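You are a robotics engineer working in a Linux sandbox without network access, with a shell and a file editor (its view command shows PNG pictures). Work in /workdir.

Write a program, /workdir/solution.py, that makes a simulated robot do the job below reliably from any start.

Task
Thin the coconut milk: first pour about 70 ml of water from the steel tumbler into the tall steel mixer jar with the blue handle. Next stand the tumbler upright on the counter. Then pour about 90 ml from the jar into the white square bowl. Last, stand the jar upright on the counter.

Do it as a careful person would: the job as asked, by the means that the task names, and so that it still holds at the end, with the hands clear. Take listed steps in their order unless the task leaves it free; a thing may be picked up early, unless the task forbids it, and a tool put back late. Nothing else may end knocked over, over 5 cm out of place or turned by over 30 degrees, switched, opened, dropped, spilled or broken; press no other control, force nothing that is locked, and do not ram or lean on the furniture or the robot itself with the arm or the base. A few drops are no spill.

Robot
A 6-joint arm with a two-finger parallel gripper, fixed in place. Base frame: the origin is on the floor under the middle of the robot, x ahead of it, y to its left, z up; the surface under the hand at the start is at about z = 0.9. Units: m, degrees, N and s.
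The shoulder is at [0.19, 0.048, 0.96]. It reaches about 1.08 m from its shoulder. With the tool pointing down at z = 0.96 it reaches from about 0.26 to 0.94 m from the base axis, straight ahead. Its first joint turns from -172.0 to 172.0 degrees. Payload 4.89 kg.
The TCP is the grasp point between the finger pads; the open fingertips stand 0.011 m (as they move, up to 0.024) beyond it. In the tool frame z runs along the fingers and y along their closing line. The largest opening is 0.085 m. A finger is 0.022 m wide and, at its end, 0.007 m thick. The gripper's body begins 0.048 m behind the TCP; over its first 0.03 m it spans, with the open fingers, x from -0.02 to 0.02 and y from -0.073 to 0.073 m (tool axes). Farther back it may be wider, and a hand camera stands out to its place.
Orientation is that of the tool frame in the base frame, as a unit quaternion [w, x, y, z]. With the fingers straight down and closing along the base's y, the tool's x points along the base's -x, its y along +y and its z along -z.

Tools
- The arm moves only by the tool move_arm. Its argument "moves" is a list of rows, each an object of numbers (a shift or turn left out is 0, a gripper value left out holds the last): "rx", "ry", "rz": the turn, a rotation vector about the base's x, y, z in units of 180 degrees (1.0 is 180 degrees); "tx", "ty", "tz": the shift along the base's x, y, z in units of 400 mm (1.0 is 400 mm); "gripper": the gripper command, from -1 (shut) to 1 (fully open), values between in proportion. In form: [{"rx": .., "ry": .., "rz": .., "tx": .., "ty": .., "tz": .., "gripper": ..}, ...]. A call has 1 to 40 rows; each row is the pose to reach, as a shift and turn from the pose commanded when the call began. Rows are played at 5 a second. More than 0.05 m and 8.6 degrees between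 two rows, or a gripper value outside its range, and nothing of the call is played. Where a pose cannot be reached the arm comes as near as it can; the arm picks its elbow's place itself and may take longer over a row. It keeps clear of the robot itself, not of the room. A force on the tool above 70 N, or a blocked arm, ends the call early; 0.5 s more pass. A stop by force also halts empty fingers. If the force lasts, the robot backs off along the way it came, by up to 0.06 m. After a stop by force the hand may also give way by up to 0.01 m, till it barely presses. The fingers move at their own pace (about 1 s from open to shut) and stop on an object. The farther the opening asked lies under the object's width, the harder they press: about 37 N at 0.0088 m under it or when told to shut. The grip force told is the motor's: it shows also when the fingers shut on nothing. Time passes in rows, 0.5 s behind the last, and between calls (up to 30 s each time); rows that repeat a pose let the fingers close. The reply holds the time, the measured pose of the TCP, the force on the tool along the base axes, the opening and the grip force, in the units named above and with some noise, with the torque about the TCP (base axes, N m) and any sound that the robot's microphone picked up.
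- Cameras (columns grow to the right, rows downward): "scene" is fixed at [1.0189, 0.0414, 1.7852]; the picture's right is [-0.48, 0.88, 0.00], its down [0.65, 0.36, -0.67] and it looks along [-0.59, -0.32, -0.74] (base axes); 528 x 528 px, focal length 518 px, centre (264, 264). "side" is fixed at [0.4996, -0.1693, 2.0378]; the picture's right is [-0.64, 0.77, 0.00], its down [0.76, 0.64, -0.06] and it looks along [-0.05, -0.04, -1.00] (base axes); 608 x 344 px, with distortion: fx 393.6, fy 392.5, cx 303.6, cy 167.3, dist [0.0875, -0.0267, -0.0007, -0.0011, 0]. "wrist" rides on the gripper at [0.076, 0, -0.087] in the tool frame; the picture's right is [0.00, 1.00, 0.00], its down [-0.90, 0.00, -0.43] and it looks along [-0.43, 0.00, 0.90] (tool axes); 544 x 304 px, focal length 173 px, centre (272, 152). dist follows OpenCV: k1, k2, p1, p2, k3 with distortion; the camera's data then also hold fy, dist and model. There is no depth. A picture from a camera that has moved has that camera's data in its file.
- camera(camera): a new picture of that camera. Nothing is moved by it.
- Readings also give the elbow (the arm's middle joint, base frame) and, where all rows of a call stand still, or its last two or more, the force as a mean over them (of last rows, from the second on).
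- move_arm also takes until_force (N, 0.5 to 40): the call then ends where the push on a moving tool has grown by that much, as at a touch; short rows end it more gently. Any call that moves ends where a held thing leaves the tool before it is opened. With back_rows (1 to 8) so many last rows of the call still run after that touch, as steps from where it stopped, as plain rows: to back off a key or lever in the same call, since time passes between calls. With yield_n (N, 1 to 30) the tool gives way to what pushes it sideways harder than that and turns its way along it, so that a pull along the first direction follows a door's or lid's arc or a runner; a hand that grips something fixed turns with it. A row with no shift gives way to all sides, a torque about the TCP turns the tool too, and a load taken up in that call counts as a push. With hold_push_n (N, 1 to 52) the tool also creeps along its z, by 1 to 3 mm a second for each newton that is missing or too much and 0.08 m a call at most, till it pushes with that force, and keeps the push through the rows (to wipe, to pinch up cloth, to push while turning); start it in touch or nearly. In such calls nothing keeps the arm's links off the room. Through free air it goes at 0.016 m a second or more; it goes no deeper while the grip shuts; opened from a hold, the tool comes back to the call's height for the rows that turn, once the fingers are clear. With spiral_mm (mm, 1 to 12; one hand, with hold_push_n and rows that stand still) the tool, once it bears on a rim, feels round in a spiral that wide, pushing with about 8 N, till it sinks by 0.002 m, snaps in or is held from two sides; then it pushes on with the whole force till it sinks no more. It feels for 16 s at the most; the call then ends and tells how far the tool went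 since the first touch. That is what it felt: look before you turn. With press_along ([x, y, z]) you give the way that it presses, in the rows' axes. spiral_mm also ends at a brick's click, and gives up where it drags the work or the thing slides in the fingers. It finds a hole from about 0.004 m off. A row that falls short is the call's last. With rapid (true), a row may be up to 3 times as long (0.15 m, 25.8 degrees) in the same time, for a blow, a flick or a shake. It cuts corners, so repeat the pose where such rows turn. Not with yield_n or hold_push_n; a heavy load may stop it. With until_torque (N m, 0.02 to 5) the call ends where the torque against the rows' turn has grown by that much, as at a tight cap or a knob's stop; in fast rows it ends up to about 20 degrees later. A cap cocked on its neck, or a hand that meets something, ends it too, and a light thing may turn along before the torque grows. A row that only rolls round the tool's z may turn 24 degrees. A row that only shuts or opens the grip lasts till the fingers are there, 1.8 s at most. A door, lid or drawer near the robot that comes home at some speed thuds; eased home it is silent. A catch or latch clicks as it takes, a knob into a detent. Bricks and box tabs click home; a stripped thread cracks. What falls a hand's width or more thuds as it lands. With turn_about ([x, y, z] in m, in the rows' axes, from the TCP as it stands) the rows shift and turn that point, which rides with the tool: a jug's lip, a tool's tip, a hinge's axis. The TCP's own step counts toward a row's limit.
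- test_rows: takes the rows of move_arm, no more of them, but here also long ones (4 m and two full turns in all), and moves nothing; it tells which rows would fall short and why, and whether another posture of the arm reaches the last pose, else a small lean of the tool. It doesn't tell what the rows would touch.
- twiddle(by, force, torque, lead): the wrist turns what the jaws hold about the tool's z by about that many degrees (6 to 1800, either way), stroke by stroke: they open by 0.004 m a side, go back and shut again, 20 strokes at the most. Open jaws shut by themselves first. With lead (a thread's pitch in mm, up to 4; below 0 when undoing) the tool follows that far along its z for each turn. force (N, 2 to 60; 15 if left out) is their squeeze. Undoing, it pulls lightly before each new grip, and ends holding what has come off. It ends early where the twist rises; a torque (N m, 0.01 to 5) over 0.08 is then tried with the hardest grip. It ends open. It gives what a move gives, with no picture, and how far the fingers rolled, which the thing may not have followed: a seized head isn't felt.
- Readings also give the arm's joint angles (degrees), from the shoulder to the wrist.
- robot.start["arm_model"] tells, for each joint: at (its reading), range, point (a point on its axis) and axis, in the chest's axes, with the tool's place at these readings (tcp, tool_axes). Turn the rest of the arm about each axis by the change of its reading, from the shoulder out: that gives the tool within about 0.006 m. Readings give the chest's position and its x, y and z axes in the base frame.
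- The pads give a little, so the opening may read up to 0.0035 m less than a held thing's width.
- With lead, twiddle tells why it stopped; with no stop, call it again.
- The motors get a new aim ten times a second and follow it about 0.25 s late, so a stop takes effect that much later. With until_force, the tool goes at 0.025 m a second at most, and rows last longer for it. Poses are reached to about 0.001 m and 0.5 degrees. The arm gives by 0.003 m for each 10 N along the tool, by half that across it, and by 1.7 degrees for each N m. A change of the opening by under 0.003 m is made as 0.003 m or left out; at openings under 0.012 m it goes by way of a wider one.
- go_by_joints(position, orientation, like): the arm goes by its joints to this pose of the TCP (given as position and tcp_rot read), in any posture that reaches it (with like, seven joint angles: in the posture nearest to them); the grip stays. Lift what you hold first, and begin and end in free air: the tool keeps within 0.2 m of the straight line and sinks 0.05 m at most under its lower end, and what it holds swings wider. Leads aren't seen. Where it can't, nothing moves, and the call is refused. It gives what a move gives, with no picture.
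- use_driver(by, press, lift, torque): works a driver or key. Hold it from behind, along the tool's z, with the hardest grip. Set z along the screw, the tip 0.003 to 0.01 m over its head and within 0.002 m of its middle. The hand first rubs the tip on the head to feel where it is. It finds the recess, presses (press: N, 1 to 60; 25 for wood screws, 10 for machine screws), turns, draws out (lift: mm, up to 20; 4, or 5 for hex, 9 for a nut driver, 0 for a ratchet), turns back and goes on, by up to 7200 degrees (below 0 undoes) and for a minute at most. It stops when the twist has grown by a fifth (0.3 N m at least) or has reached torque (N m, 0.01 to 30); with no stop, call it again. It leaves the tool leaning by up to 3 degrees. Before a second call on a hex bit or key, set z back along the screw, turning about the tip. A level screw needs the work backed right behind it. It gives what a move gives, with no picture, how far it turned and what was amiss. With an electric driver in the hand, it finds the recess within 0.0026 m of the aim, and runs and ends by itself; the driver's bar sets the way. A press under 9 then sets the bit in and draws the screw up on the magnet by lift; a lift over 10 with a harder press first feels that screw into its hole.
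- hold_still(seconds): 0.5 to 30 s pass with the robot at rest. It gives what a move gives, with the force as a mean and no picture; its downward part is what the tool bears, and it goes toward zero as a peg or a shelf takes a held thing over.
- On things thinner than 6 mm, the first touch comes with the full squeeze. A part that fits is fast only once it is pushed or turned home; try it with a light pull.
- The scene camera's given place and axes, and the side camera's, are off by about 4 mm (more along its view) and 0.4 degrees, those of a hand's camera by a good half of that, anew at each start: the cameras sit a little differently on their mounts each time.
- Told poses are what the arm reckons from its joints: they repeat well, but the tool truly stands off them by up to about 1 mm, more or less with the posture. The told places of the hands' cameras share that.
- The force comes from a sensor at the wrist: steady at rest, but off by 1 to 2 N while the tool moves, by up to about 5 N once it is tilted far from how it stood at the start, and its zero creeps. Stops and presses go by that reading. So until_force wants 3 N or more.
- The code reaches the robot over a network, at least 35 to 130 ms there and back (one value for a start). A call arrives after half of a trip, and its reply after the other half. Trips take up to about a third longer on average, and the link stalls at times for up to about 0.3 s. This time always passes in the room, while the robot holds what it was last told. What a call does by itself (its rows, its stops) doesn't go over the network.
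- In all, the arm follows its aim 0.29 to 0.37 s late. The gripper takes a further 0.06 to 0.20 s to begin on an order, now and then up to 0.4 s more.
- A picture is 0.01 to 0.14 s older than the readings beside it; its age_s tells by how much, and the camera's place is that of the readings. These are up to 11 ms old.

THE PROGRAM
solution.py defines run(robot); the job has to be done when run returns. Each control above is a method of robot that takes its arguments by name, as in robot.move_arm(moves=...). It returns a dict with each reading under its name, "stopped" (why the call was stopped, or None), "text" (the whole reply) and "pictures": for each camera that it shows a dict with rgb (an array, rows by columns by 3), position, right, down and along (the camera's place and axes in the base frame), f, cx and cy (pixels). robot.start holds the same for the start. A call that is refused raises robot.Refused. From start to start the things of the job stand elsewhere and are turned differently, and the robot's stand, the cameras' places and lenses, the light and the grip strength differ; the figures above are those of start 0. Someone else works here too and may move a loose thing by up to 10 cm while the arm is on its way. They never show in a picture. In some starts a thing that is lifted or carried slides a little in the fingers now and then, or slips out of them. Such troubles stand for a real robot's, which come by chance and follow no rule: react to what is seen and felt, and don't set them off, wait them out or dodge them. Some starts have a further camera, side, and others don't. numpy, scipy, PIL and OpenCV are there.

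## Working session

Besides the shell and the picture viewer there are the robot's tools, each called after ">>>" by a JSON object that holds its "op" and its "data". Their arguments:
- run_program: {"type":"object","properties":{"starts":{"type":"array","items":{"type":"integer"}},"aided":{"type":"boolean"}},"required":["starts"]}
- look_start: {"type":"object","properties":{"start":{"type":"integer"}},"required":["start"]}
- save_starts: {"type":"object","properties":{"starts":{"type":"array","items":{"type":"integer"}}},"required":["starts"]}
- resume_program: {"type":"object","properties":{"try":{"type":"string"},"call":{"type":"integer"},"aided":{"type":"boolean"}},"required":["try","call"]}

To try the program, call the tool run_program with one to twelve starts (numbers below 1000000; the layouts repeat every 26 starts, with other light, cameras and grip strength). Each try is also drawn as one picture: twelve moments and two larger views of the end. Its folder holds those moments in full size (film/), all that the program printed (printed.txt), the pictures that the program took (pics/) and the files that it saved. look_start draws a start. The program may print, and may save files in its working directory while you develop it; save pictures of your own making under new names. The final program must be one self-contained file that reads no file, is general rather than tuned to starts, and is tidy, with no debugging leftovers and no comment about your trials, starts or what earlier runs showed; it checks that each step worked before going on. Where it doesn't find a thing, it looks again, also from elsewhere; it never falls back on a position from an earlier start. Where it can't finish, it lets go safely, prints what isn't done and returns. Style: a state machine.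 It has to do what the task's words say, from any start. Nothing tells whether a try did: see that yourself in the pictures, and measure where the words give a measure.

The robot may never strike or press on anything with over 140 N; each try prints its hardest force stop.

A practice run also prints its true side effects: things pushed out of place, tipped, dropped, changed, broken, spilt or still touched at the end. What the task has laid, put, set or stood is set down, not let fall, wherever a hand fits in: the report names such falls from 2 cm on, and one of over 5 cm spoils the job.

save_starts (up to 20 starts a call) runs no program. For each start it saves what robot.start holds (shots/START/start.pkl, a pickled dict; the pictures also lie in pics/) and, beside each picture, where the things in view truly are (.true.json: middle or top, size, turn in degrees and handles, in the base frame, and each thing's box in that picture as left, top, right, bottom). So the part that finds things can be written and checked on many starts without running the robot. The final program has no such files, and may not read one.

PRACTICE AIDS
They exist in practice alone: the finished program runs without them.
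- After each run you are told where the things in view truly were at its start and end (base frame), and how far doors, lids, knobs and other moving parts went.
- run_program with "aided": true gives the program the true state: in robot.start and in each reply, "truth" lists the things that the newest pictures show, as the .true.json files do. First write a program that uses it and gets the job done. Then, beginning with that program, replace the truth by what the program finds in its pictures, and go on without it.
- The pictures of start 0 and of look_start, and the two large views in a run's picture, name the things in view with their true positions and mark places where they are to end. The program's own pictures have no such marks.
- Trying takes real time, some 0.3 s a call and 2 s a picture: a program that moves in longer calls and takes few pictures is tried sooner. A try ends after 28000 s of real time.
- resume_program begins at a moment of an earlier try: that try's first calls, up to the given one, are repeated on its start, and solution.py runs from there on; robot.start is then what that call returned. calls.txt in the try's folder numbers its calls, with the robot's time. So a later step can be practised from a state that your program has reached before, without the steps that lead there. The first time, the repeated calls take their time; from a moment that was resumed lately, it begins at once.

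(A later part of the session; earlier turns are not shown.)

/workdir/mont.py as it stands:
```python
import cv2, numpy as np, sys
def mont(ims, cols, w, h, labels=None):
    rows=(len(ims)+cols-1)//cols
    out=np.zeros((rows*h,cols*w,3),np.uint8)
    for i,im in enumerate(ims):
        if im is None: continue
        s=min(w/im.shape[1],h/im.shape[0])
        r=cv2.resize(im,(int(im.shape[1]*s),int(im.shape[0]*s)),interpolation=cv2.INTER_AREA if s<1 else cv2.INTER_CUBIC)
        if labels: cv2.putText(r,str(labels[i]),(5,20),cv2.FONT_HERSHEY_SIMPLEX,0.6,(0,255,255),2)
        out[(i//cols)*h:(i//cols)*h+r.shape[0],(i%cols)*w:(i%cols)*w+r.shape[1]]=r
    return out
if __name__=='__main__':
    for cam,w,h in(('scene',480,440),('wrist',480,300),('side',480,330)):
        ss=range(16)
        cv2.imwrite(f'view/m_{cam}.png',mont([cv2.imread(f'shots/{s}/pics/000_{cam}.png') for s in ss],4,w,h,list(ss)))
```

```bash
cd /workdir; ls; ls runs; cat dev/base.py; cat dev/e7.py
```

```text
crop.py
dev
mont.py
pics
runs
shots
show.py
solution.py
start0
summ.py
view
002_start0
003_start0
003_start1
004_start11
005_start11
006_start11
007_start11
008_start11
009_start11
010_start0
010_start11
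010_start5
010_start9
import numpy as np, cv2, pickle, time
from scipy.spatial.transform import Rotation as Rot
np.set_printoptions(precision=4, suppress=True, linewidth=200)
UP=np.array([0,0,1.])
def rv(v): return Rot.from_rotvec(v).as_matrix()
def quat2R(q): return Rot.from_quat([q[1],q[2],q[3],q[0]]).as_matrix()
def R2quat(R):
    q=Rot.from_matrix(R).as_quat(); return [float(q[3]),float(q[0]),float(q[1]),float(q[2])]
def hdg(a): return np.array([np.cos(a),np.sin(a),0.])
def tool_R(az,pitch):
    z=hdg(az)*np.cos(pitch)-UP*np.sin(pitch)
    x=hdg(az)*np.sin(pitch)+UP*np.cos(pitch)
    return np.column_stack([x,np.cross(z,x),z])
D=np.pi/180
class Arm:
    def __init__(s,robot):
        s.r=robot; s.last=robot.start; s.sync(); s.n=0
    def sync(s):
        s.p=np.array(s.last['position'],float); s.R=quat2R(s.last['tcp_rot'])
    def rows(s,poses,grip=None,**kw):
        for i in range(0,len(poses),40):
            rows=[]
            for p,R in poses[i:i+40]:
                t=(p-s.p)/0.4; r=Rot.from_matrix(R@s.R.T).as_rotvec()/np.pi
                row=dict(tx=float(t[0]),ty=float(t[1]),tz=float(t[2]),rx=float(r[0]),ry=float(r[1]),rz=float(r[2]))
                if grip is not None: row['gripper']=grip
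                rows.append(row)
            s.last=s.r.move_arm(moves=rows,**kw)
            s.p,s.R=p.copy(),R.copy()
            if s.last['stopped']:
                print('STOP',s.last['stopped']); s.sync(); break
        return s.last
    def go(s,p=None,R=None,v=0.03,w=6,grip=None,**kw):
        p=s.p if p is None else np.array(p,float); R=s.R if R is None else R
        r=Rot.from_matrix(R@s.R.T).as_rotvec()
        n=int(np.ceil(max(np.linalg.norm(p-s.p)/v,np.linalg.norm(r)/D/w,0.5)*1.5))
        ts=[(lambda u:u*u*(3-2*u))((i+1)/n) for i in range(n)]
        return s.rows([(s.p+(p-s.p)*t,rv(r*t)@s.R) for t in ts],grip,**kw)
    def grip(s,g): return s.rows([(s.p,s.R)]*2,g)
    def pic(s,cam,name=None):
        o=s.r.camera(camera=cam); o['reading']=s.last
        s.n+=1
        pickle.dump(o,open(f'p{s.n:03d}_{name or cam}.pkl','wb'))
        return o
    def hold(s,t,tag=''):
        o=s.r.hold_still(seconds=t); s.last=o
        print(tag,'t',o['time_s'],'F',o['mean force'],'M',o['moment'],'gap',o['finger_gap'],o['finger_force'],'p',o['position'])
        return o
def truth(o): return {t['name']:t for t in o['truth']}
SH=np.array([0.06,0,0.96]); L1,L2,D4,D5,D6=0.425,0.392,0.134,0.100,0.242
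LO=np.array([-170,-95,2,-66,-170,-175.]);HI=np.array([170,112,164,273,170,175.])
R0T=np.diag([-1.,1,-1])
def ik(p,R,flip=1):
    z=R[:,2]; W=p-D6*z-SH; rho=np.hypot(W[0],W[1])
    if rho<D4+1e-3: return None
    q1=np.arctan2(W[1],W[0])-np.arcsin(D4/rho)
    r=hdg(q1); n=hdg(q1+np.pi/2)
    q5=flip*np.arccos(np.clip(z@n,-1,1))
    phi=np.arctan2(-flip*(z@r),-flip*z[2])
    u=np.cos(phi)*r-np.sin(phi)*UP
    A=W-D5*u; a,b=A@r,A[2]
    c=(a*a+b*b-L1*L1-L2*L2)/(2*L1*L2)
    if abs(c)>1: return None
    q3=np.arccos(c); q2=np.arctan2(a,b)-np.arctan2(L2*np.sin(q3),L1+L2*np.cos(q3))
    q4=(q2+q3-phi+76*D)%(2*np.pi)-76*D
    M=(rv(UP*q1)@rv([0,phi,0])@rv([-(q5-np.pi/2),0,0])@R0T).T@R
    return np.array([q1,q2,q3,q4,q5,np.arctan2(M[1,0],M[0,0])])/D
def fk(q):
    q1,q2,q3,q4,q5,q6=np.array(q)*D
    r=hdg(q1); n=hdg(q1+np.pi/2); phi=q2+q3-q4
    R=rv(UP*q1)@rv([0,phi,0])@rv([-(q5-np.pi/2),0,0])@R0T@rv(UP*q6)
    p=SH+L1*(np.sin(q2)*r+np.cos(q2)*UP)+L2*(np.sin(q2+q3)*r+np.cos(q2+q3)*UP)+D4*n+D5*(np.cos(phi)*r-np.sin(phi)*UP)+D6*R[:,2]
    return p,R
def okq(q,m=3): return q is not None and np.all(q>LO+m) and np.all(q<HI-m)
def goj(s,p,R,step=5,grip=None,**kw):
    qa=ik(s.p,s.R); qb=ik(np.array(p,float),R)
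    if not okq(qb): print('unreachable',p,qb); return None
    n=int(np.ceil(max(np.abs(qb-qa).max()/step,0.5)*1.5))
    while True:
        ps=[(s.p,s.R)]+[fk(qa+(qb-qa)*(lambda u:u*u*(3-2*u))((i+1)/n)) for i in range(n)]
        if all(np.linalg.norm(b[0]-a[0])<0.045 and Rot.from_matrix(b[1]@a[1].T).magnitude()<8*D for a,b in zip(ps,ps[1:])): break
        n+=2
    return s.rows(ps[1:],grip,**kw)
Arm.goj=goj
CAM=np.array([0.076,0,-0.087])
def look_pose(target,az,elev,dist,off=12):
    R=tool_R(az*D,(elev-25.5+off)*D)
    c=np.array(target)-dist*(hdg(az*D)*np.cos(elev*D)-UP*np.sin(elev*D))
    return c-R@CAM,R
def jar_axis(t):
    return np.array(t['centre'])-0.027*hdg(t['yaw']*D)
HAND=np.array([[0,0,-0.085,0.042],[0,0,-0.12,0.042],[0,0,-0.16,0.042],[0,0,-0.2,0.042],[0,0,-0.242,0.045],[0,0,-0.27,0.042],
  [0.076,0,-0.1,0.03],[0.076,0.025,-0.1,0.025],[0.076,-0.025,-0.1,0.025],[0,0.055,-0.055,0.025],[0,-0.055,-0.055,0.025],[0,0.052,-0.025,0.018],[0,-0.052,-0.025,0.018],[0,0.047,0,0.014],[0,-0.047,0,0.014]])
def spheres(q):
    q1,q2,q3,q4,q5,q6=np.array(q)*D
    r=hdg(q1); n=hdg(q1+np.pi/2); phi=q2+q3-q4; u=np.cos(phi)*r-np.sin(phi)*UP
    E=SH+L1*(np.sin(q2)*r+np.cos(q2)*UP); A=E+L2*(np.sin(q2+q3)*r+np.cos(q2+q3)*UP)
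    p,R=fk(q); out=[np.c_[p+HAND[:,:3]@R.T,HAND[:,3]]]
    for a,b,rad,k in((SH+0.138*n,E+0.138*n,0.06,8),(E-0.02*n,E+0.18*n,0.075,5),(E,A,0.05,9),(A,A+D4*n,0.048,4),(A+D4*n-0.02*u,A+D4*n+0.06*u,0.045,3)):
        out.append(np.c_[np.linspace(a,b,k),np.full(k,rad)])
    return np.vstack(out)
def clear(S,obs):
    d=np.where(S[:,0]+S[:,3]>0.29,S[:,2]-S[:,3]-0.9,1).min()
    for x,y,r,z in obs:
        h=np.hypot(S[:,0]-x,S[:,1]-y)-r; v=S[:,2]-z
        d=min(d,(np.hypot(np.maximum(h,0),np.maximum(v,0))+np.minimum(np.maximum(h,v),0)-S[:,3]).min())
    return d
def obstacles(T):
    J=jar_axis(T['mixer jar']); H=T['mixer jar']['handles'][0]; C=T['steel tumbler']['centre']; B=T['square bowl']['centre']
    return dict(jar=(J[0],J[1],0.07,1.115),handle=(H[0],H[1],0.02,1.1),tum=(C[0],C[1],0.037,1.005),bowl=(B[0],B[1],0.08,0.96),pot=(B[0]+0.172,B[1]-0.156,0.1,1.01),
       sh=(B[0]+0.03,B[1]-0.28,0.07,1.01),jug=(B[0]-0.04,B[1]+0.318,0.09,1.045),mixer=(B[0]+0.23,B[1]-0.53,0.15,1.12))
def transit(s,p,R,obs,m=0.02):
    qa=ik(s.p,s.R); qb=ik(np.array(p,float),R)
    if not okq(qb) or clear(spheres(qb),obs)<m: print('no goal',qb, qb is not None and clear(spheres(qb),obs)); return False
    def free(a,b): return all(clear(spheres(a+(b-a)*t),obs)>=min(m,clear(spheres(qa),obs))-1e-4 for t in np.linspace(0,1,int(np.abs(b-a).max()/3)+3))
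    def up(q,d): return q+np.array([0,-d,0,-d,0,0])
    for da,db in((0,0),(0,12),(12,0),(12,12),(25,25)):
        w=[qa,up(qa,da),up(qb,db),qb]
        if all(free(x,y) for x,y in zip(w,w[1:])):
            for x,y in zip(w,w[1:]):
                if np.abs(x-y).max()>0.01: s.goj(*fk(y))
            return True
    print('no path'); return False
Arm.transit=transit
def tiltR(psi,th): return rv(UP*psi)@rv([0,th,0])
class Held:
    """vessel frame: origin rim centre, x toward lip"""
    def __init__(s,p,R,c,Rv,rad): s.c=R.T@(c-p); s.Rv=R.T@Rv; s.rad=rad
    def pose(s,lip,psi,th):
        V=tiltR(psi,th); R=V@s.Rv.T; c=np.array(lip)-V[:,0]*s.rad
        return c-R@s.c,R
def margin(poses,obs):
    m=1; qp=None
    for p,R in poses:
        q=ik(p,R)
        if q is None: return -1
        if qp is not None and np.abs(q-qp).max()>100: return -1
        qp=q
        m=min(m,clear(spheres(q)[:-0 or None],obs)/0.04,(q-LO).min()/30,(HI-q).min()/30,(abs(np.sin(q[4]*D))-0.2)/0.3)
    return m
def carry(pa,Ra,pb,Rb,way=0,n=12):
    d=Rot.from_matrix(Rb@Ra.T).as_rotvec()[2]
    if way: d-=np.sign(d)*2*np.pi
    return [(pa+(pb-pa)*t,rv(UP*d*t)@Ra) for t in [(lambda u:u*u*(3-2*u))((i+1)/n) for i in range(n)]]
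def run(robot):
    a=Arm(robot); T=truth(robot.start); O=obstacles(T); obs=list(O.values())
    J=jar_axis(T['mixer jar']); J[2]=1.115; C=np.array(T['steel tumbler']['centre']); C[2]=1.005; B=np.array(T['square bowl']['centre']); B[2]=0.96
    def pic(cam,name,what):
        t=truth(a.pic(cam,name)).get(what)
        if t: print('    ',name,t['centre'],t['yaw'],'tilt',t['tilt'],t['foot_top_z'])
    a.transit(*look_pose(J,60,90,0.15),obs); a.pic('wrist','jar0')
    def g(az): R=tool_R(az,28*D); return C-0.05*UP-0.007*R[:,2],R
    az=max(np.arange(-180,180,10)*D,key=lambda az:(lambda p,R:margin([(p-0.09*R[:,2],R),(p,R),(p+0.25*UP,R)],[v for k,v in O.items() if k!='tum'])-(0 if ik(p,R) is not None and ik(p,R)[5]>0 else 1))(*g(az)))
    p,R=g(az); print('az',az/D,ik(p,R))
    if not a.transit(p-0.09*R[:,2]+0.04*UP,R,obs,0.005): return
    a.go(p-0.09*R[:,2]); pic('wrist','pre','steel tumbler')
    a.go(p,v=0.015); a.hold(0.5,'open'); a.grip(-1); a.hold(0.5,'shut'); a.pic('wrist','shut')
    h=Held(p,R,C,tiltR(az,0),0.037)
    a.go(p+0.25*UP,v=0.02); a.hold(0.5,'up')
    def at(th,psi_=None):
        ps=psi if psi_ is None else psi_
        return h.pose(J-0.025*hdg(ps)+UP*np.interp(th,[0,45,70],[0.14,0.065,0.04]),ps,th*D)
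    psi=max(az+np.arange(0,100,10)*D,key=lambda ps:margin(carry(a.p,a.R,*at(0,ps))+[at(t,ps) for t in range(0,90,10)],obs)); print('psi',psi/D)
    a.go(*at(0),v=0.02,w=4); a.pic('wrist','t0')
    for th in (20,35,45,52,58,64,70):
        o=a.go(*at(th),w=4.5); print(th,o['time_s'],o['contact_force'],o['tcp_rot'],o['joint angles'],[k for k in o if 'sound' in k or 'hear' in k])
        pic('wrist',f't{th}a','steel tumbler')
        if th==64: a.pic('scene',f's{th}')
        if th>55:
            for i in range(8): o=a.hold(0.5,f'th{th}')
            a.pic('wrist',f't{th}b')
    for th in(62,45,20,0): a.go(*at(th),w=3); pic('wrist',f'back{th}','steel tumbler')
    a.go(p+0.25*UP,R,v=0.02,w=4); a.go(p+0.01*UP,v=0.02); o=a.go(p-0.01*UP,v=0.003,until_force=4); print(o['text'],p); a.grip(1); a.pic('wrist','down'); a.go(p-0.09*R[:,2]); a.go(a.p+0.12*UP)
    a.transit(*look_pose(J,60,90,0.15),obs); a.pic('wrist','jar1')
    y=T['mixer jar']['yaw']*D
    def gj(b,sg):
        R=rv(hdg(b+np.pi/2)*4.5*D)@tool_R(b+sg*np.pi/2,90*D); return J+0.065*hdg(b)-0.02*UP,R
    def atj(th,ps): return h.pose(B-np.interp(th,[0,50],[0.06,0.025])*hdg(ps)+UP*(0.215*np.cos(min(th,58)*D)-0.013*np.sin(min(th,58)*D)+np.interp(th,[0,50],[0.0,-0.025])),ps,th*D)
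    best=None; ob2=[v for k,v in O.items() if k not in('jar','handle')]
    for db in(-45,45):
        for sg in(-1,1):
            b=y+db*D; p,R=gj(b,sg); h=Held(p,R,J,tiltR(b+np.pi,0),0.07)
            for ps in np.arange(20,75,10)*D:
                for way in(0,1):
                    m=margin([(p,R)]+carry(p+0.06*UP,R,*atj(0,ps),way)+[atj(t,ps) for t in range(0,80,10)],ob2)-0.1*way
                    if best is None or m>best[0]: best=(m,b,sg,ps,way)
    print(best); m,b,sg,ps,way=best
    if m<0: return
    p,R=gj(b,sg); h=Held(p,R,J,tiltR(b+np.pi,0),0.07)
    if not a.transit(p-0.07*R[:,2],R,obs,0.005): return
    a.pic('wrist','jpre'); a.grip(0); a.go(p,v=0.015); a.hold(0.5,'open'); a.grip(-1); a.hold(0.5,'shut'); pic('wrist','jshut','mixer jar')
    a.go(p+0.06*UP,v=0.008); a.hold(0.5,'up'); pic('wrist','jup','mixer jar')
    path=carry(a.p,a.R,*atj(0,ps),way,70); a.rows(path)
    tot=0
    for th in (20,35,45,50,53,56,58,60,62,64,66,68):
        n=max(1,int((th-prev)/2)) if th>20 else 10
        o=a.rows([atj(t,ps) for t in np.linspace(prev if th>20 else 0,th,n+1)[1:]]); prev=th
        print(th,o['time_s'],o['contact_force'],o['tcp_rot'],o['joint angles'],[k for k in o if 'sound' in k or 'hear' in k])
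        pic('wrist',f'j{th}a','mixer jar')
        if th>=50:
            f=[a.hold(0.5,f'th{th}')['mean force'][2] for i in range(4)]
            if f[-1]-f[0]>0.1:
                a.pic('scene',f's{th}'); f+=[a.hold(0.5,f'th{th}')['mean force'][2] for i in range(12)]; a.pic('wrist',f'j{th}b'); tot+=1
                if tot>=2: break
    for th in(prev-5,45,20,0):
        a.rows([atj(t,ps) for t in np.linspace(prev,th,max(1,int((prev-th)/2))+1)[1:]]); prev=th; pic('wrist',f'jback{th}','mixer jar')
    a.rows(path[::-1]+[(p+0.06*UP,R)]); a.go(p+0.01*UP,v=0.01); o=a.go(p-0.01*UP,v=0.003,until_force=10); print(o['text'],p); a.grip(0); a.go(p-0.07*R[:,2]); a.grip(1)
    a.transit(*look_pose(J,60,90,0.15),obs); a.pic('wrist','jar2')
    if a.transit(*look_pose(B,60,90,0.17),obs): a.pic('wrist','bowl')
```

```bash
cd /workdir; ls runs/010_start9 runs/010_start9/film; cat runs/010_start9/printed.txt | head -120; cat show.py
```

```text
runs/010_start9:
calls.txt
film
film.png
p001_jar0.pkl
p002_pre.pkl
p003_shut.pkl
p004_t0.pkl
p005_t20a.pkl
p006_t35a.pkl
p007_t45a.pkl
p008_t52a.pkl
p009_t58a.pkl
p010_t58b.pkl
p011_t64a.pkl
p012_s64.pkl
p013_t64b.pkl
p014_t70a.pkl
p015_t70b.pkl
p016_back62.pkl
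p017_back45.pkl
p018_back20.pkl
p019_back0.pkl
p020_down.pkl
p021_jar1.pkl
p022_jpre.pkl
p023_jshut.pkl
p024_jup.pkl
p025_j20a.pkl
p026_j35a.pkl
p027_j45a.pkl
p028_j50a.pkl
p029_s50.pkl
p030_j50b.pkl
p031_j53a.pkl
p032_j56a.pkl
p033_j58a.pkl
p034_j60a.pkl
p035_s60.pkl
p036_j60b.pkl
p037_jback55.pkl
p038_jback45.pkl
p039_jback20.pkl
p040_jback0.pkl
p041_jar2.pkl
p042_bowl.pkl
pics
printed.txt
solution.py

runs/010_start9/film:
00_0s.png
01_21s.png
02_38s.png
03_50s.png
04_66s.png
05_87s.png
06_102s.png
07_127s.png
08_146s.png
09_172s.png
10_201s.png
11_233s.png
az -29.999999999999996 [-90.2795  28.7995 118.1926 189.9887  39.9326 140.5665]
     pre [0.382, -0.602, 0.953] 53.0 tilt 0 [0.9, 1.005]
open t 19.3 F [-2.94, -0.32, 1.46] M [0.11, -0.14, 0.2] gap 0.0852 0.1 p [0.3768, -0.5982, 0.9583]
shut t 22.0 F [-2.97, -0.25, 1.63] M [0.12, -0.11, 0.18] gap 0.0688 21.0 p [0.3766, -0.5983, 0.9584]
up t 27.5 F [-2.04, -0.84, -1.43] M [0.18, -0.08, 0.22] gap 0.0704 20.7 p [0.3763, -0.599, 1.2081]
psi -9.999999999999998
20 34.4 [-3.4, -2.5, 13.6] [0.034, 0.929, -0.08, 0.36] [-75.9, -17.4, 0.0, 110.8, 114.0, 52.1, 121.1] []
     t20a [0.449, -0.345, 1.168] 65.0 tilt 2 [1.114, 1.222]
35 36.2 [-2.9, -1.7, 13.4] [0.024, 0.968, -0.083, 0.236] [-69.4, -12.9, 0.0, 102.3, 104.5, 66.9, 123.4] []
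     t35a [0.448, -0.345, 1.168] 65.0 tilt 1 [1.115, 1.221]
45 37.7 [-1.4, 0.5, 15.3] [0.016, 0.984, -0.085, 0.153] [-65.1, -8.9, 0.0, 96.2, 97.9, 75.7, 126.0] []
     t45a [0.449, -0.345, 1.168] 65.0 tilt 0 [1.115, 1.221]
52 39.0 [-0.3, 0.3, 16.2] [0.011, 0.992, -0.085, 0.094] [-62.1, -5.8, 0.0, 91.4, 92.7, 81.7, 128.2] []
     t52a [0.451, -0.345, 1.168] 65.0 tilt 3 [1.113, 1.223]
58 40.3 [-1.3, 1.2, 17.1] [0.007, 0.995, -0.086, 0.042] [-59.6, -2.7, 0.0, 87.0, 87.7, 86.5, 130.3] []
     t58a [0.454, -0.346, 1.168] 66.0 tilt 5 [1.112, 1.225]
th58 t 41.4 F [-1.37, 0.89, 16.88] M [-0.01, -0.19, 0.0] gap 0.0672 18.3 p [0.4326, -0.3423, 1.1887]
th58 t 42.4 F [-1.47, 0.9, 16.87] M [-0.03, -0.14, 0.01] gap 0.0672 17.8 p [0.4326, -0.3423, 1.1887]
th58 t 43.4 F [-1.52, 0.83, 16.84] M [-0.06, -0.15, 0.0] gap 0.0672 17.9 p [0.4326, -0.3424, 1.1887]
th58 t 44.5 F [-1.6, 0.85, 16.82] M [-0.05, -0.12, 0.01] gap 0.0672 17.8 p [0.4326, -0.3424, 1.1886]
th58 t 45.5 F [-1.6, 0.82, 16.76] M [0.01, -0.15, 0.02] gap 0.0672 17.2 p [0.4326, -0.3424, 1.1886]
th58 t 46.5 F [-1.62, 0.79, 16.72] M [-0.02, -0.13, 0.02] gap 0.0672 17.4 p [0.4326, -0.3424, 1.1886]
th58 t 47.6 F [-1.63, 0.81, 16.68] M [0.0, -0.11, 0.03] gap 0.0672 17.1 p [0.4326, -0.3424, 1.1886]
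th58 t 48.6 F [-1.65, 0.75, 16.65] M [-0.03, -0.14, 0.01] gap 0.0672 17.9 p [0.4326, -0.3424, 1.1886]
64 49.7 [-1.3, 1.4, 20.7] [0.004, 0.996, -0.085, -0.008] [-57.2, 0.5, 0.0, 82.6, 82.8, 91.0, 132.6] []
     t64a [0.457, -0.346, 1.168] 66.0 tilt 8 [1.11, 1.227]
th64 t 50.9 F [-1.48, 1.06, 20.74] M [-0.01, -0.33, -0.02] gap 0.0672 17.0 p [0.4349, -0.3426, 1.1901]
th64 t 52.0 F [-1.42, 1.0, 20.69] M [0.0, -0.33, -0.01] gap 0.0672 16.6 p [0.4349, -0.3427, 1.1901]
th64 t 53.0 F [-1.46, 1.0, 20.65] M [-0.05, -0.29, 0.0] gap 0.0672 16.4 p [0.4349, -0.3427, 1.1901]
th64 t 54.1 F [-1.43, 0.99, 20.62] M [-0.01, -0.32, -0.01] gap 0.0672 16.6 p [0.4349, -0.3427, 1.19]
th64 t 55.1 F [-1.49, 0.95, 20.61] M [-0.03, -0.35, -0.01] gap 0.0672 16.5 p [0.4349, -0.3427, 1.19]
th64 t 56.1 F [-1.49, 0.92, 20.62] M [-0.08, -0.32, -0.03] gap 0.0672 16.5 p [0.4349, -0.3427, 1.19]
th64 t 57.2 F [-1.46, 0.9, 20.49] M [-0.02, -0.33, -0.01] gap 0.0672 16.4 p [0.4349, -0.3427, 1.19]
th64 t 58.2 F [-1.5, 0.92, 20.44] M [0.01, -0.33, 0.0] gap 0.0672 16.2 p [0.4349, -0.3427, 1.19]
70 59.3 [0.2, 2.1, 21.8] [-0.001, 0.994, -0.086, -0.061] [-54.8, 4.1, 0.0, 77.7, 77.2, 95.3, 135.3] []
     t70a [0.461, -0.347, 1.168] 66.0 tilt 11 [1.108, 1.229]
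th70 t 60.4 F [0.27, 2.25, 22.37] M [-0.2, -0.29, 0.03] gap 0.0672 15.5 p [0.4378, -0.3432, 1.1916]
th70 t 61.4 F [0.26, 2.19, 22.28] M [-0.23, -0.31, 0.06] gap 0.0672 15.0 p [0.4378, -0.3433, 1.1916]
th70 t 62.5 F [0.27, 2.1, 22.23] M [-0.22, -0.3, 0.05] gap 0.0672 15.6 p [0.4378, -0.3433, 1.1915]
th70 t 63.6 F [0.25, 2.03, 22.15] M [-0.16, -0.3, 0.04] gap 0.0672 15.7 p [0.4378, -0.3433, 1.1915]
th70 t 64.7 F [0.31, 2.03, 22.1] M [-0.21, -0.26, 0.05] gap 0.0672 15.2 p [0.4378, -0.3433, 1.1915]
th70 t 65.7 F [0.3, 2.03, 22.03] M [-0.23, -0.29, 0.05] gap 0.0672 15.2 p [0.4378, -0.3433, 1.1915]
th70 t 66.8 F [0.31, 1.97, 22.0] M [-0.29, -0.32, 0.06] gap 0.0672 15.2 p [0.4378, -0.3433, 1.1914]
th70 t 67.8 F [0.32, 2.0, 21.93] M [-0.24, -0.27, 0.04] gap 0.0672 15.6 p [0.4378, -0.3433, 1.1914]
     back62 [0.46, -0.347, 1.168] 65.0 tilt 4 [1.112, 1.223]
STOP stopped in row 6: the held thing left the tool; the commanded pose is now the measured one
     back45 [0.517, -0.356, 1.032] 77.0 tilt 83 [0.975, 1.088]
     back20 [0.517, -0.356, 1.032] 77.0 tilt 84 [0.976, 1.089]
     back0 [0.517, -0.356, 1.032] 77.0 tilt 84 [0.976, 1.089]
time_s: 90.0
position: [0.3767, -0.5987, 0.9479]
tcp_rot: [0.134, 0.829, -0.22, 0.497]
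contact_force: [-2.2, 0.0, 1.8]
moment: [0.17, -0.01, 0.13]
finger_gap: 0.0
finger_force: 16.7
joint angles: [-90.3, 30.0, 0.0, 118.4, 191.2, 39.9, 140.2]
elbow: [0.066, -0.213, 1.3279]
joints allow a turn about the tool's z of: [30.0, -310.0]
chest position: [0.0002, -0.0, 0.96]
chest axes: [[1.0, 0.0, 0.0], [0.0, 1.0, 0.0], [0.0, 0.0, 1.0]] [ 0.3766 -0.5989  0.9583]
(np.float64(0.8710686810221252), 2.426007660272118, -1, np.float64(0.8726646259971648), 0)
open t 111.3 F [1.02, 0.86, 0.36] M [-0.07, 0.18, 0.0] gap 0.0424 0.2 p [0.4712, -0.3151, 1.0949]
shut t 114.0 F [-3.06, 2.91, 1.05] M [0.0, 0.26, -0.07] gap 0.0048 19.3 p [0.47, -0.3146, 1.0952]
     jshut [0.519, -0.332, 1.008] 94.0 tilt 0 [0.9, 1.116]
up t 118.2 F [1.25, 1.19, -14.9] M [0.2, 0.78, -0.03] gap 0.0064 21.2 p [0.4708, -0.3153, 1.1544]
     jup [0.516, -0.33, 1.064] 94.0 tilt 4 [0.949, 1.179]
20 136.2 [1.3, 1.0, -14.8] [-0.045, 0.339, 0.932, -0.122] [-32.2, 19.8, 0.0, 62.6, 80.1, 104.8, 8.1] []
     j20a [0.621, -0.246, 1.075] -177.0 tilt 21 [0.933, 1.218]
35 138.7 [0.0, 2.9, -15.3] [-0.091, 0.329, 0.907, -0.247] [-25.0, 24.6, 0.0, 58.1, 74.0, 119.3, 17.1] []
     j35a [0.618, -0.25, 1.072] 179.0 tilt 36 [0.916, 1.229]
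45 140.7 [0.1, 2.9, -15.4] [-0.119, 0.321, 0.883, -0.322] [-20.7, 28.8, 0.0, 55.2, 68.2, 127.5, 24.6] []
     j45a [0.622, -0.251, 1.062] 178.0 tilt 45 [0.903, 1.221]
50 141.9 [0.4, 4.4, -15.7] [-0.134, 0.316, 0.867, -0.361] [-18.7, 31.3, 0.0, 53.5, 64.5, 131.4, 29.0] []
     j50a [0.624, -0.249, 1.057] 176.0 tilt 49 [0.898, 1.216]
th50 t 143.0 F [0.8, 4.04, -15.49] M [-0.17, -0.24, 0.27] gap 0.0044 19.0 p [0.6603, -0.2301, 1.1532]
th50 t 144.1 F [0.85, 4.05, -15.34] M [-0.15, -0.24, 0.26] gap 0.0044 19.1 p [0.6603, -0.2301, 1.1534]
th50 t 145.1 F [0.88, 4.18, -15.04] M [-0.11, -0.21, 0.22] gap 0.0044 18.5 p [0.6603, -0.23, 1.1533]
th50 t 146.1 F [0.83, 3.98, -14.9] M [-0.16, -0.24, 0.27] gap 0.0044 18.8 p [0.6603, -0.2301, 1.1534]
th50 t 147.2 F [0.63, 3.98, -15.06] M [-0.19, -0.21, 0.26] gap 0.0044 18.5 p [0.6603, -0.2301, 1.1532]
th50 t 148.2 F [0.65, 3.97, -15.09] M [-0.17, -0.23, 0.27] gap 0.0044 18.7 p [0.6603, -0.2301, 1.1534]
th50 t 149.3 F [0.7, 3.92, -15.15] M [-0.14, -0.22, 0.25] gap 0.0044 18.8 p [0.6603, -0.2301, 1.1533]
th50 t 150.3 F [0.62, 3.98, -15.11] M [-0.11, -0.25, 0.26] gap 0.0044 19.0 p [0.6603, -0.2301, 1.1534]
th50 t 151.3 F [0.62, 3.99, -15.25] M [-0.19, -0.25, 0.3] gap 0.0044 19.1 p [0.6603, -0.2301, 1.1534]
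th50 t 152.4 F [0.58, 4.0, -15.36] M [-0.17, -0.24, 0.29] gap 0.0044 18.9 p [0.6603, -0.2301, 1.1534]
th50 t 153.4 F [0.62, 4.02, -15.41] M [-0.18, -0.22, 0.28] gap 0.0044 18.8 p [0.6603, -0.2301, 1.1534]
th50 t 154.5 F [0.65, 4.0, -15.6] M [-0.13, -0.22, 0.25] gap 0.0044 18.4 p [0.6603, -0.2301, 1.1534]
th50 t 155.5 F [0.58, 3.94, -15.58] M [-0.15, -0.21, 0.26] gap 0.0044 18.7 p [0.6603, -0.2301, 1.1534]
th50 t 156.5 F [0.65, 3.93, -15.61] M [-0.15, -0.2, 0.25] gap 0.0044 18.7 p [0.6603, -0.2301, 1.1534]
th50 t 157.6 F [0.63, 3.91, -15.39] M [-0.16, -0.19, 0.24] gap 0.0044 18.9 p [0.6603, -0.2301, 1.1534]
th50 t 158.6 F [0.46, 3.94, -15.53] M [-0.17, -0.2, 0.27] gap 0.0044 19.3 p [0.6603, -0.2301, 1.1534]
53 159.5 [-0.2, 5.7, -15.1] [-0.14, 0.311, 0.858, -0.384] [-17.6, 32.8, 0.0, 52.3, 62.0, 133.6, 31.6] []
     j53a [0.625, -0.249, 1.055] 174.0 tilt 52 [0.896, 1.214]
th53 t 160.6 F [-0.1, 5.96, -15.92] M [-0.34, -0.22, 0.41] gap 0.0044 19.3 p [0.6639, -0.2266, 1.1496]
th53 t 161.6 F [0.03, 5.81, -16.15] M [-0.35, -0.3, 0.48] gap 0.0044 18.7 p [0.6639, -0.2266, 1.1498]
th53 t 162.7 F [-0.48, 5.61, -16.18] M [-0.31, -0.33, 0.48] gap 0.0044 19.5 p [0.6639, -0.2266, 1.1498]
th53 t 163.7 F [-0.32, 5.24, -16.53] M [-0.29, -0.31, 0.44] gap 0.0044 18.6 p [0.6638, -0.2266, 1.1498]
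56 165.4 [-1.0, 5.6, -16.0] [-0.149, 0.308, 0.848, -0.406] [-16.7, 34.1, 0.0, 51.7, 59.5, 135.6, 34.5] []
     j56a [0.623, -0.248, 1.052] 173.0 tilt 55 [0.894, 1.211]
th56 t 166.5 F [-0.74, 5.85, -16.14] M [-0.29, -0.39, 0.55] gap 0.0048 18.4 p [0.6654, -0.2223, 1.1446]
th56 t 167.6 F [-0.83, 5.83, -16.29] M [-0.22, -0.38, 0.53] gap 0.0048 18.9 p [0.6654, -0.2223, 1.1449]
th56 t 168.6 F [-0.66, 5.69, -16.29] M [-0.17, -0.39, 0.49] gap 0.0048 19.1 p [0.6654, -0.2223, 1.1447]
th56 t 169.6 F [-0.26, 5.33, -16.17] M [-0.23, -0.33, 0.48] gap 0.0048 18.8 p [0.6654, -0.2223, 1.1449]
58 170.5 [-0.5, 5.8, -15.8] [-0.155, 0.305, 0.84, -0.421] [-16.0, 35.2, 0.0, 50.9, 57.3, 137.1, 36.7] []
     j58a [0.623, -0.248, 1.051] 171.0 tilt 57 [0.894, 1.208]
th58 t 171.6 F [-1.06, 6.04, -15.82] M [-0.2, -0.46, 0.61] gap 0.0048 18.5 p [0.6678, -0.2199, 1.1414]
th58 t 172.6 F [-1.06, 6.06, -15.89] M [-0.23, -0.42, 0.59] gap 0.0048 19.1 p [0.6678, -0.2199, 1.1414]
th58 t 173.7 F [-1.03, 6.04, -15.97] M [-0.22, -0.4, 0.56] gap 0.0048 18.9 p [0.6678, -0.2199, 1.1414]
th58 t 174.7 F [-1.01, 6.07, -15.93] M [-0.23, -0.42, 0.58] gap 0.0048 19.0 p [0.6678, -0.2199, 1.1413]
60 175.5 [0.0, 5.9, -16.8] [-0.161, 0.303, 0.832, -0.436] [-15.4, 36.6, 0.0, 48.6, 54.0, 138.3, 38.8] []
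     j60a [0.624, -0.248, 1.056] 170.0 tilt 59 [0.899, 1.212]
th60 t 176.6 F [-0.37, 5.67, -16.46] M [-0.21, -0.31, 0.48] gap 0.0048 18.8 p [0.6705, -0.2171, 1.1446]
th60 t 177.7 F [-0.39, 5.61, -16.35] M [-0.17, -0.36, 0.5] gap 0.0048 19.0 p [0.6705, -0.2171, 1.1446]
th60 t 178.7 F [-0.33, 5.68, -16.34] M [-0.21, -0.34, 0.53] gap 0.0048 18.9 p [0.6705, -0.2171, 1.1446]
th60 t 179.7 F [-0.33, 5.72, -16.27] M [-0.22, -0.32, 0.51] gap 0.0048 18.9 p [0.6705, -0.2171, 1.1446]
th60 t 180.8 F [-0.33, 5.69, -16.29] M [-0.23, -0.29, 0.5] gap 0.0048 19.3 p [0.6705, -0.2171, 1.1446]
th60 t 181.9 F [-0.27, 5.7, -16.27] M [-0.21, -0.31, 0.51] gap 0.0048 18.4 p [0.6705, -0.2171, 1.1446]
th60 t 182.9 F [-0.27, 5.7, -16.29] M [-0.21, -0.33, 0.51] gap 0.0048 18.8 p [0.6705, -0.2171, 1.1446]
th60 t 183.9 F [-0.29, 5.74, -16.32] M [-0.25, -0.29, 0.5] gap 0.0048 18.5 p [0.6705, -0.2171, 1.1446]
th60 t 185.0 F [-0.22, 5.67, -16.33] M [-0.19, -0.33, 0.49] gap 0.0048 18.8 p [0.6705, -0.2171, 1.1446]
import sys,glob,pickle,cv2,numpy as np
from mont import mont
out,cols,sc=sys.argv[1],int(sys.argv[2]),float(sys.argv[3])
ims=[];lab=[]
for f in sys.argv[4:]:
    if f.endswith('.png'): ims.append(cv2.imread(f)); lab.append(f.split('/')[-1][:-4]); continue
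    o=pickle.load(open(f,'rb'))
    for p in o['pictures'].values(): ims.append(np.ascontiguousarray(p['rgb'][...,::-1])); lab.append(f.split('/')[-1][:-4])
cv2.imwrite(out,mont(ims,cols,int(max(i.shape[1] for i in ims)*sc),int(max(i.shape[0] for i in ims)*sc),lab))
```

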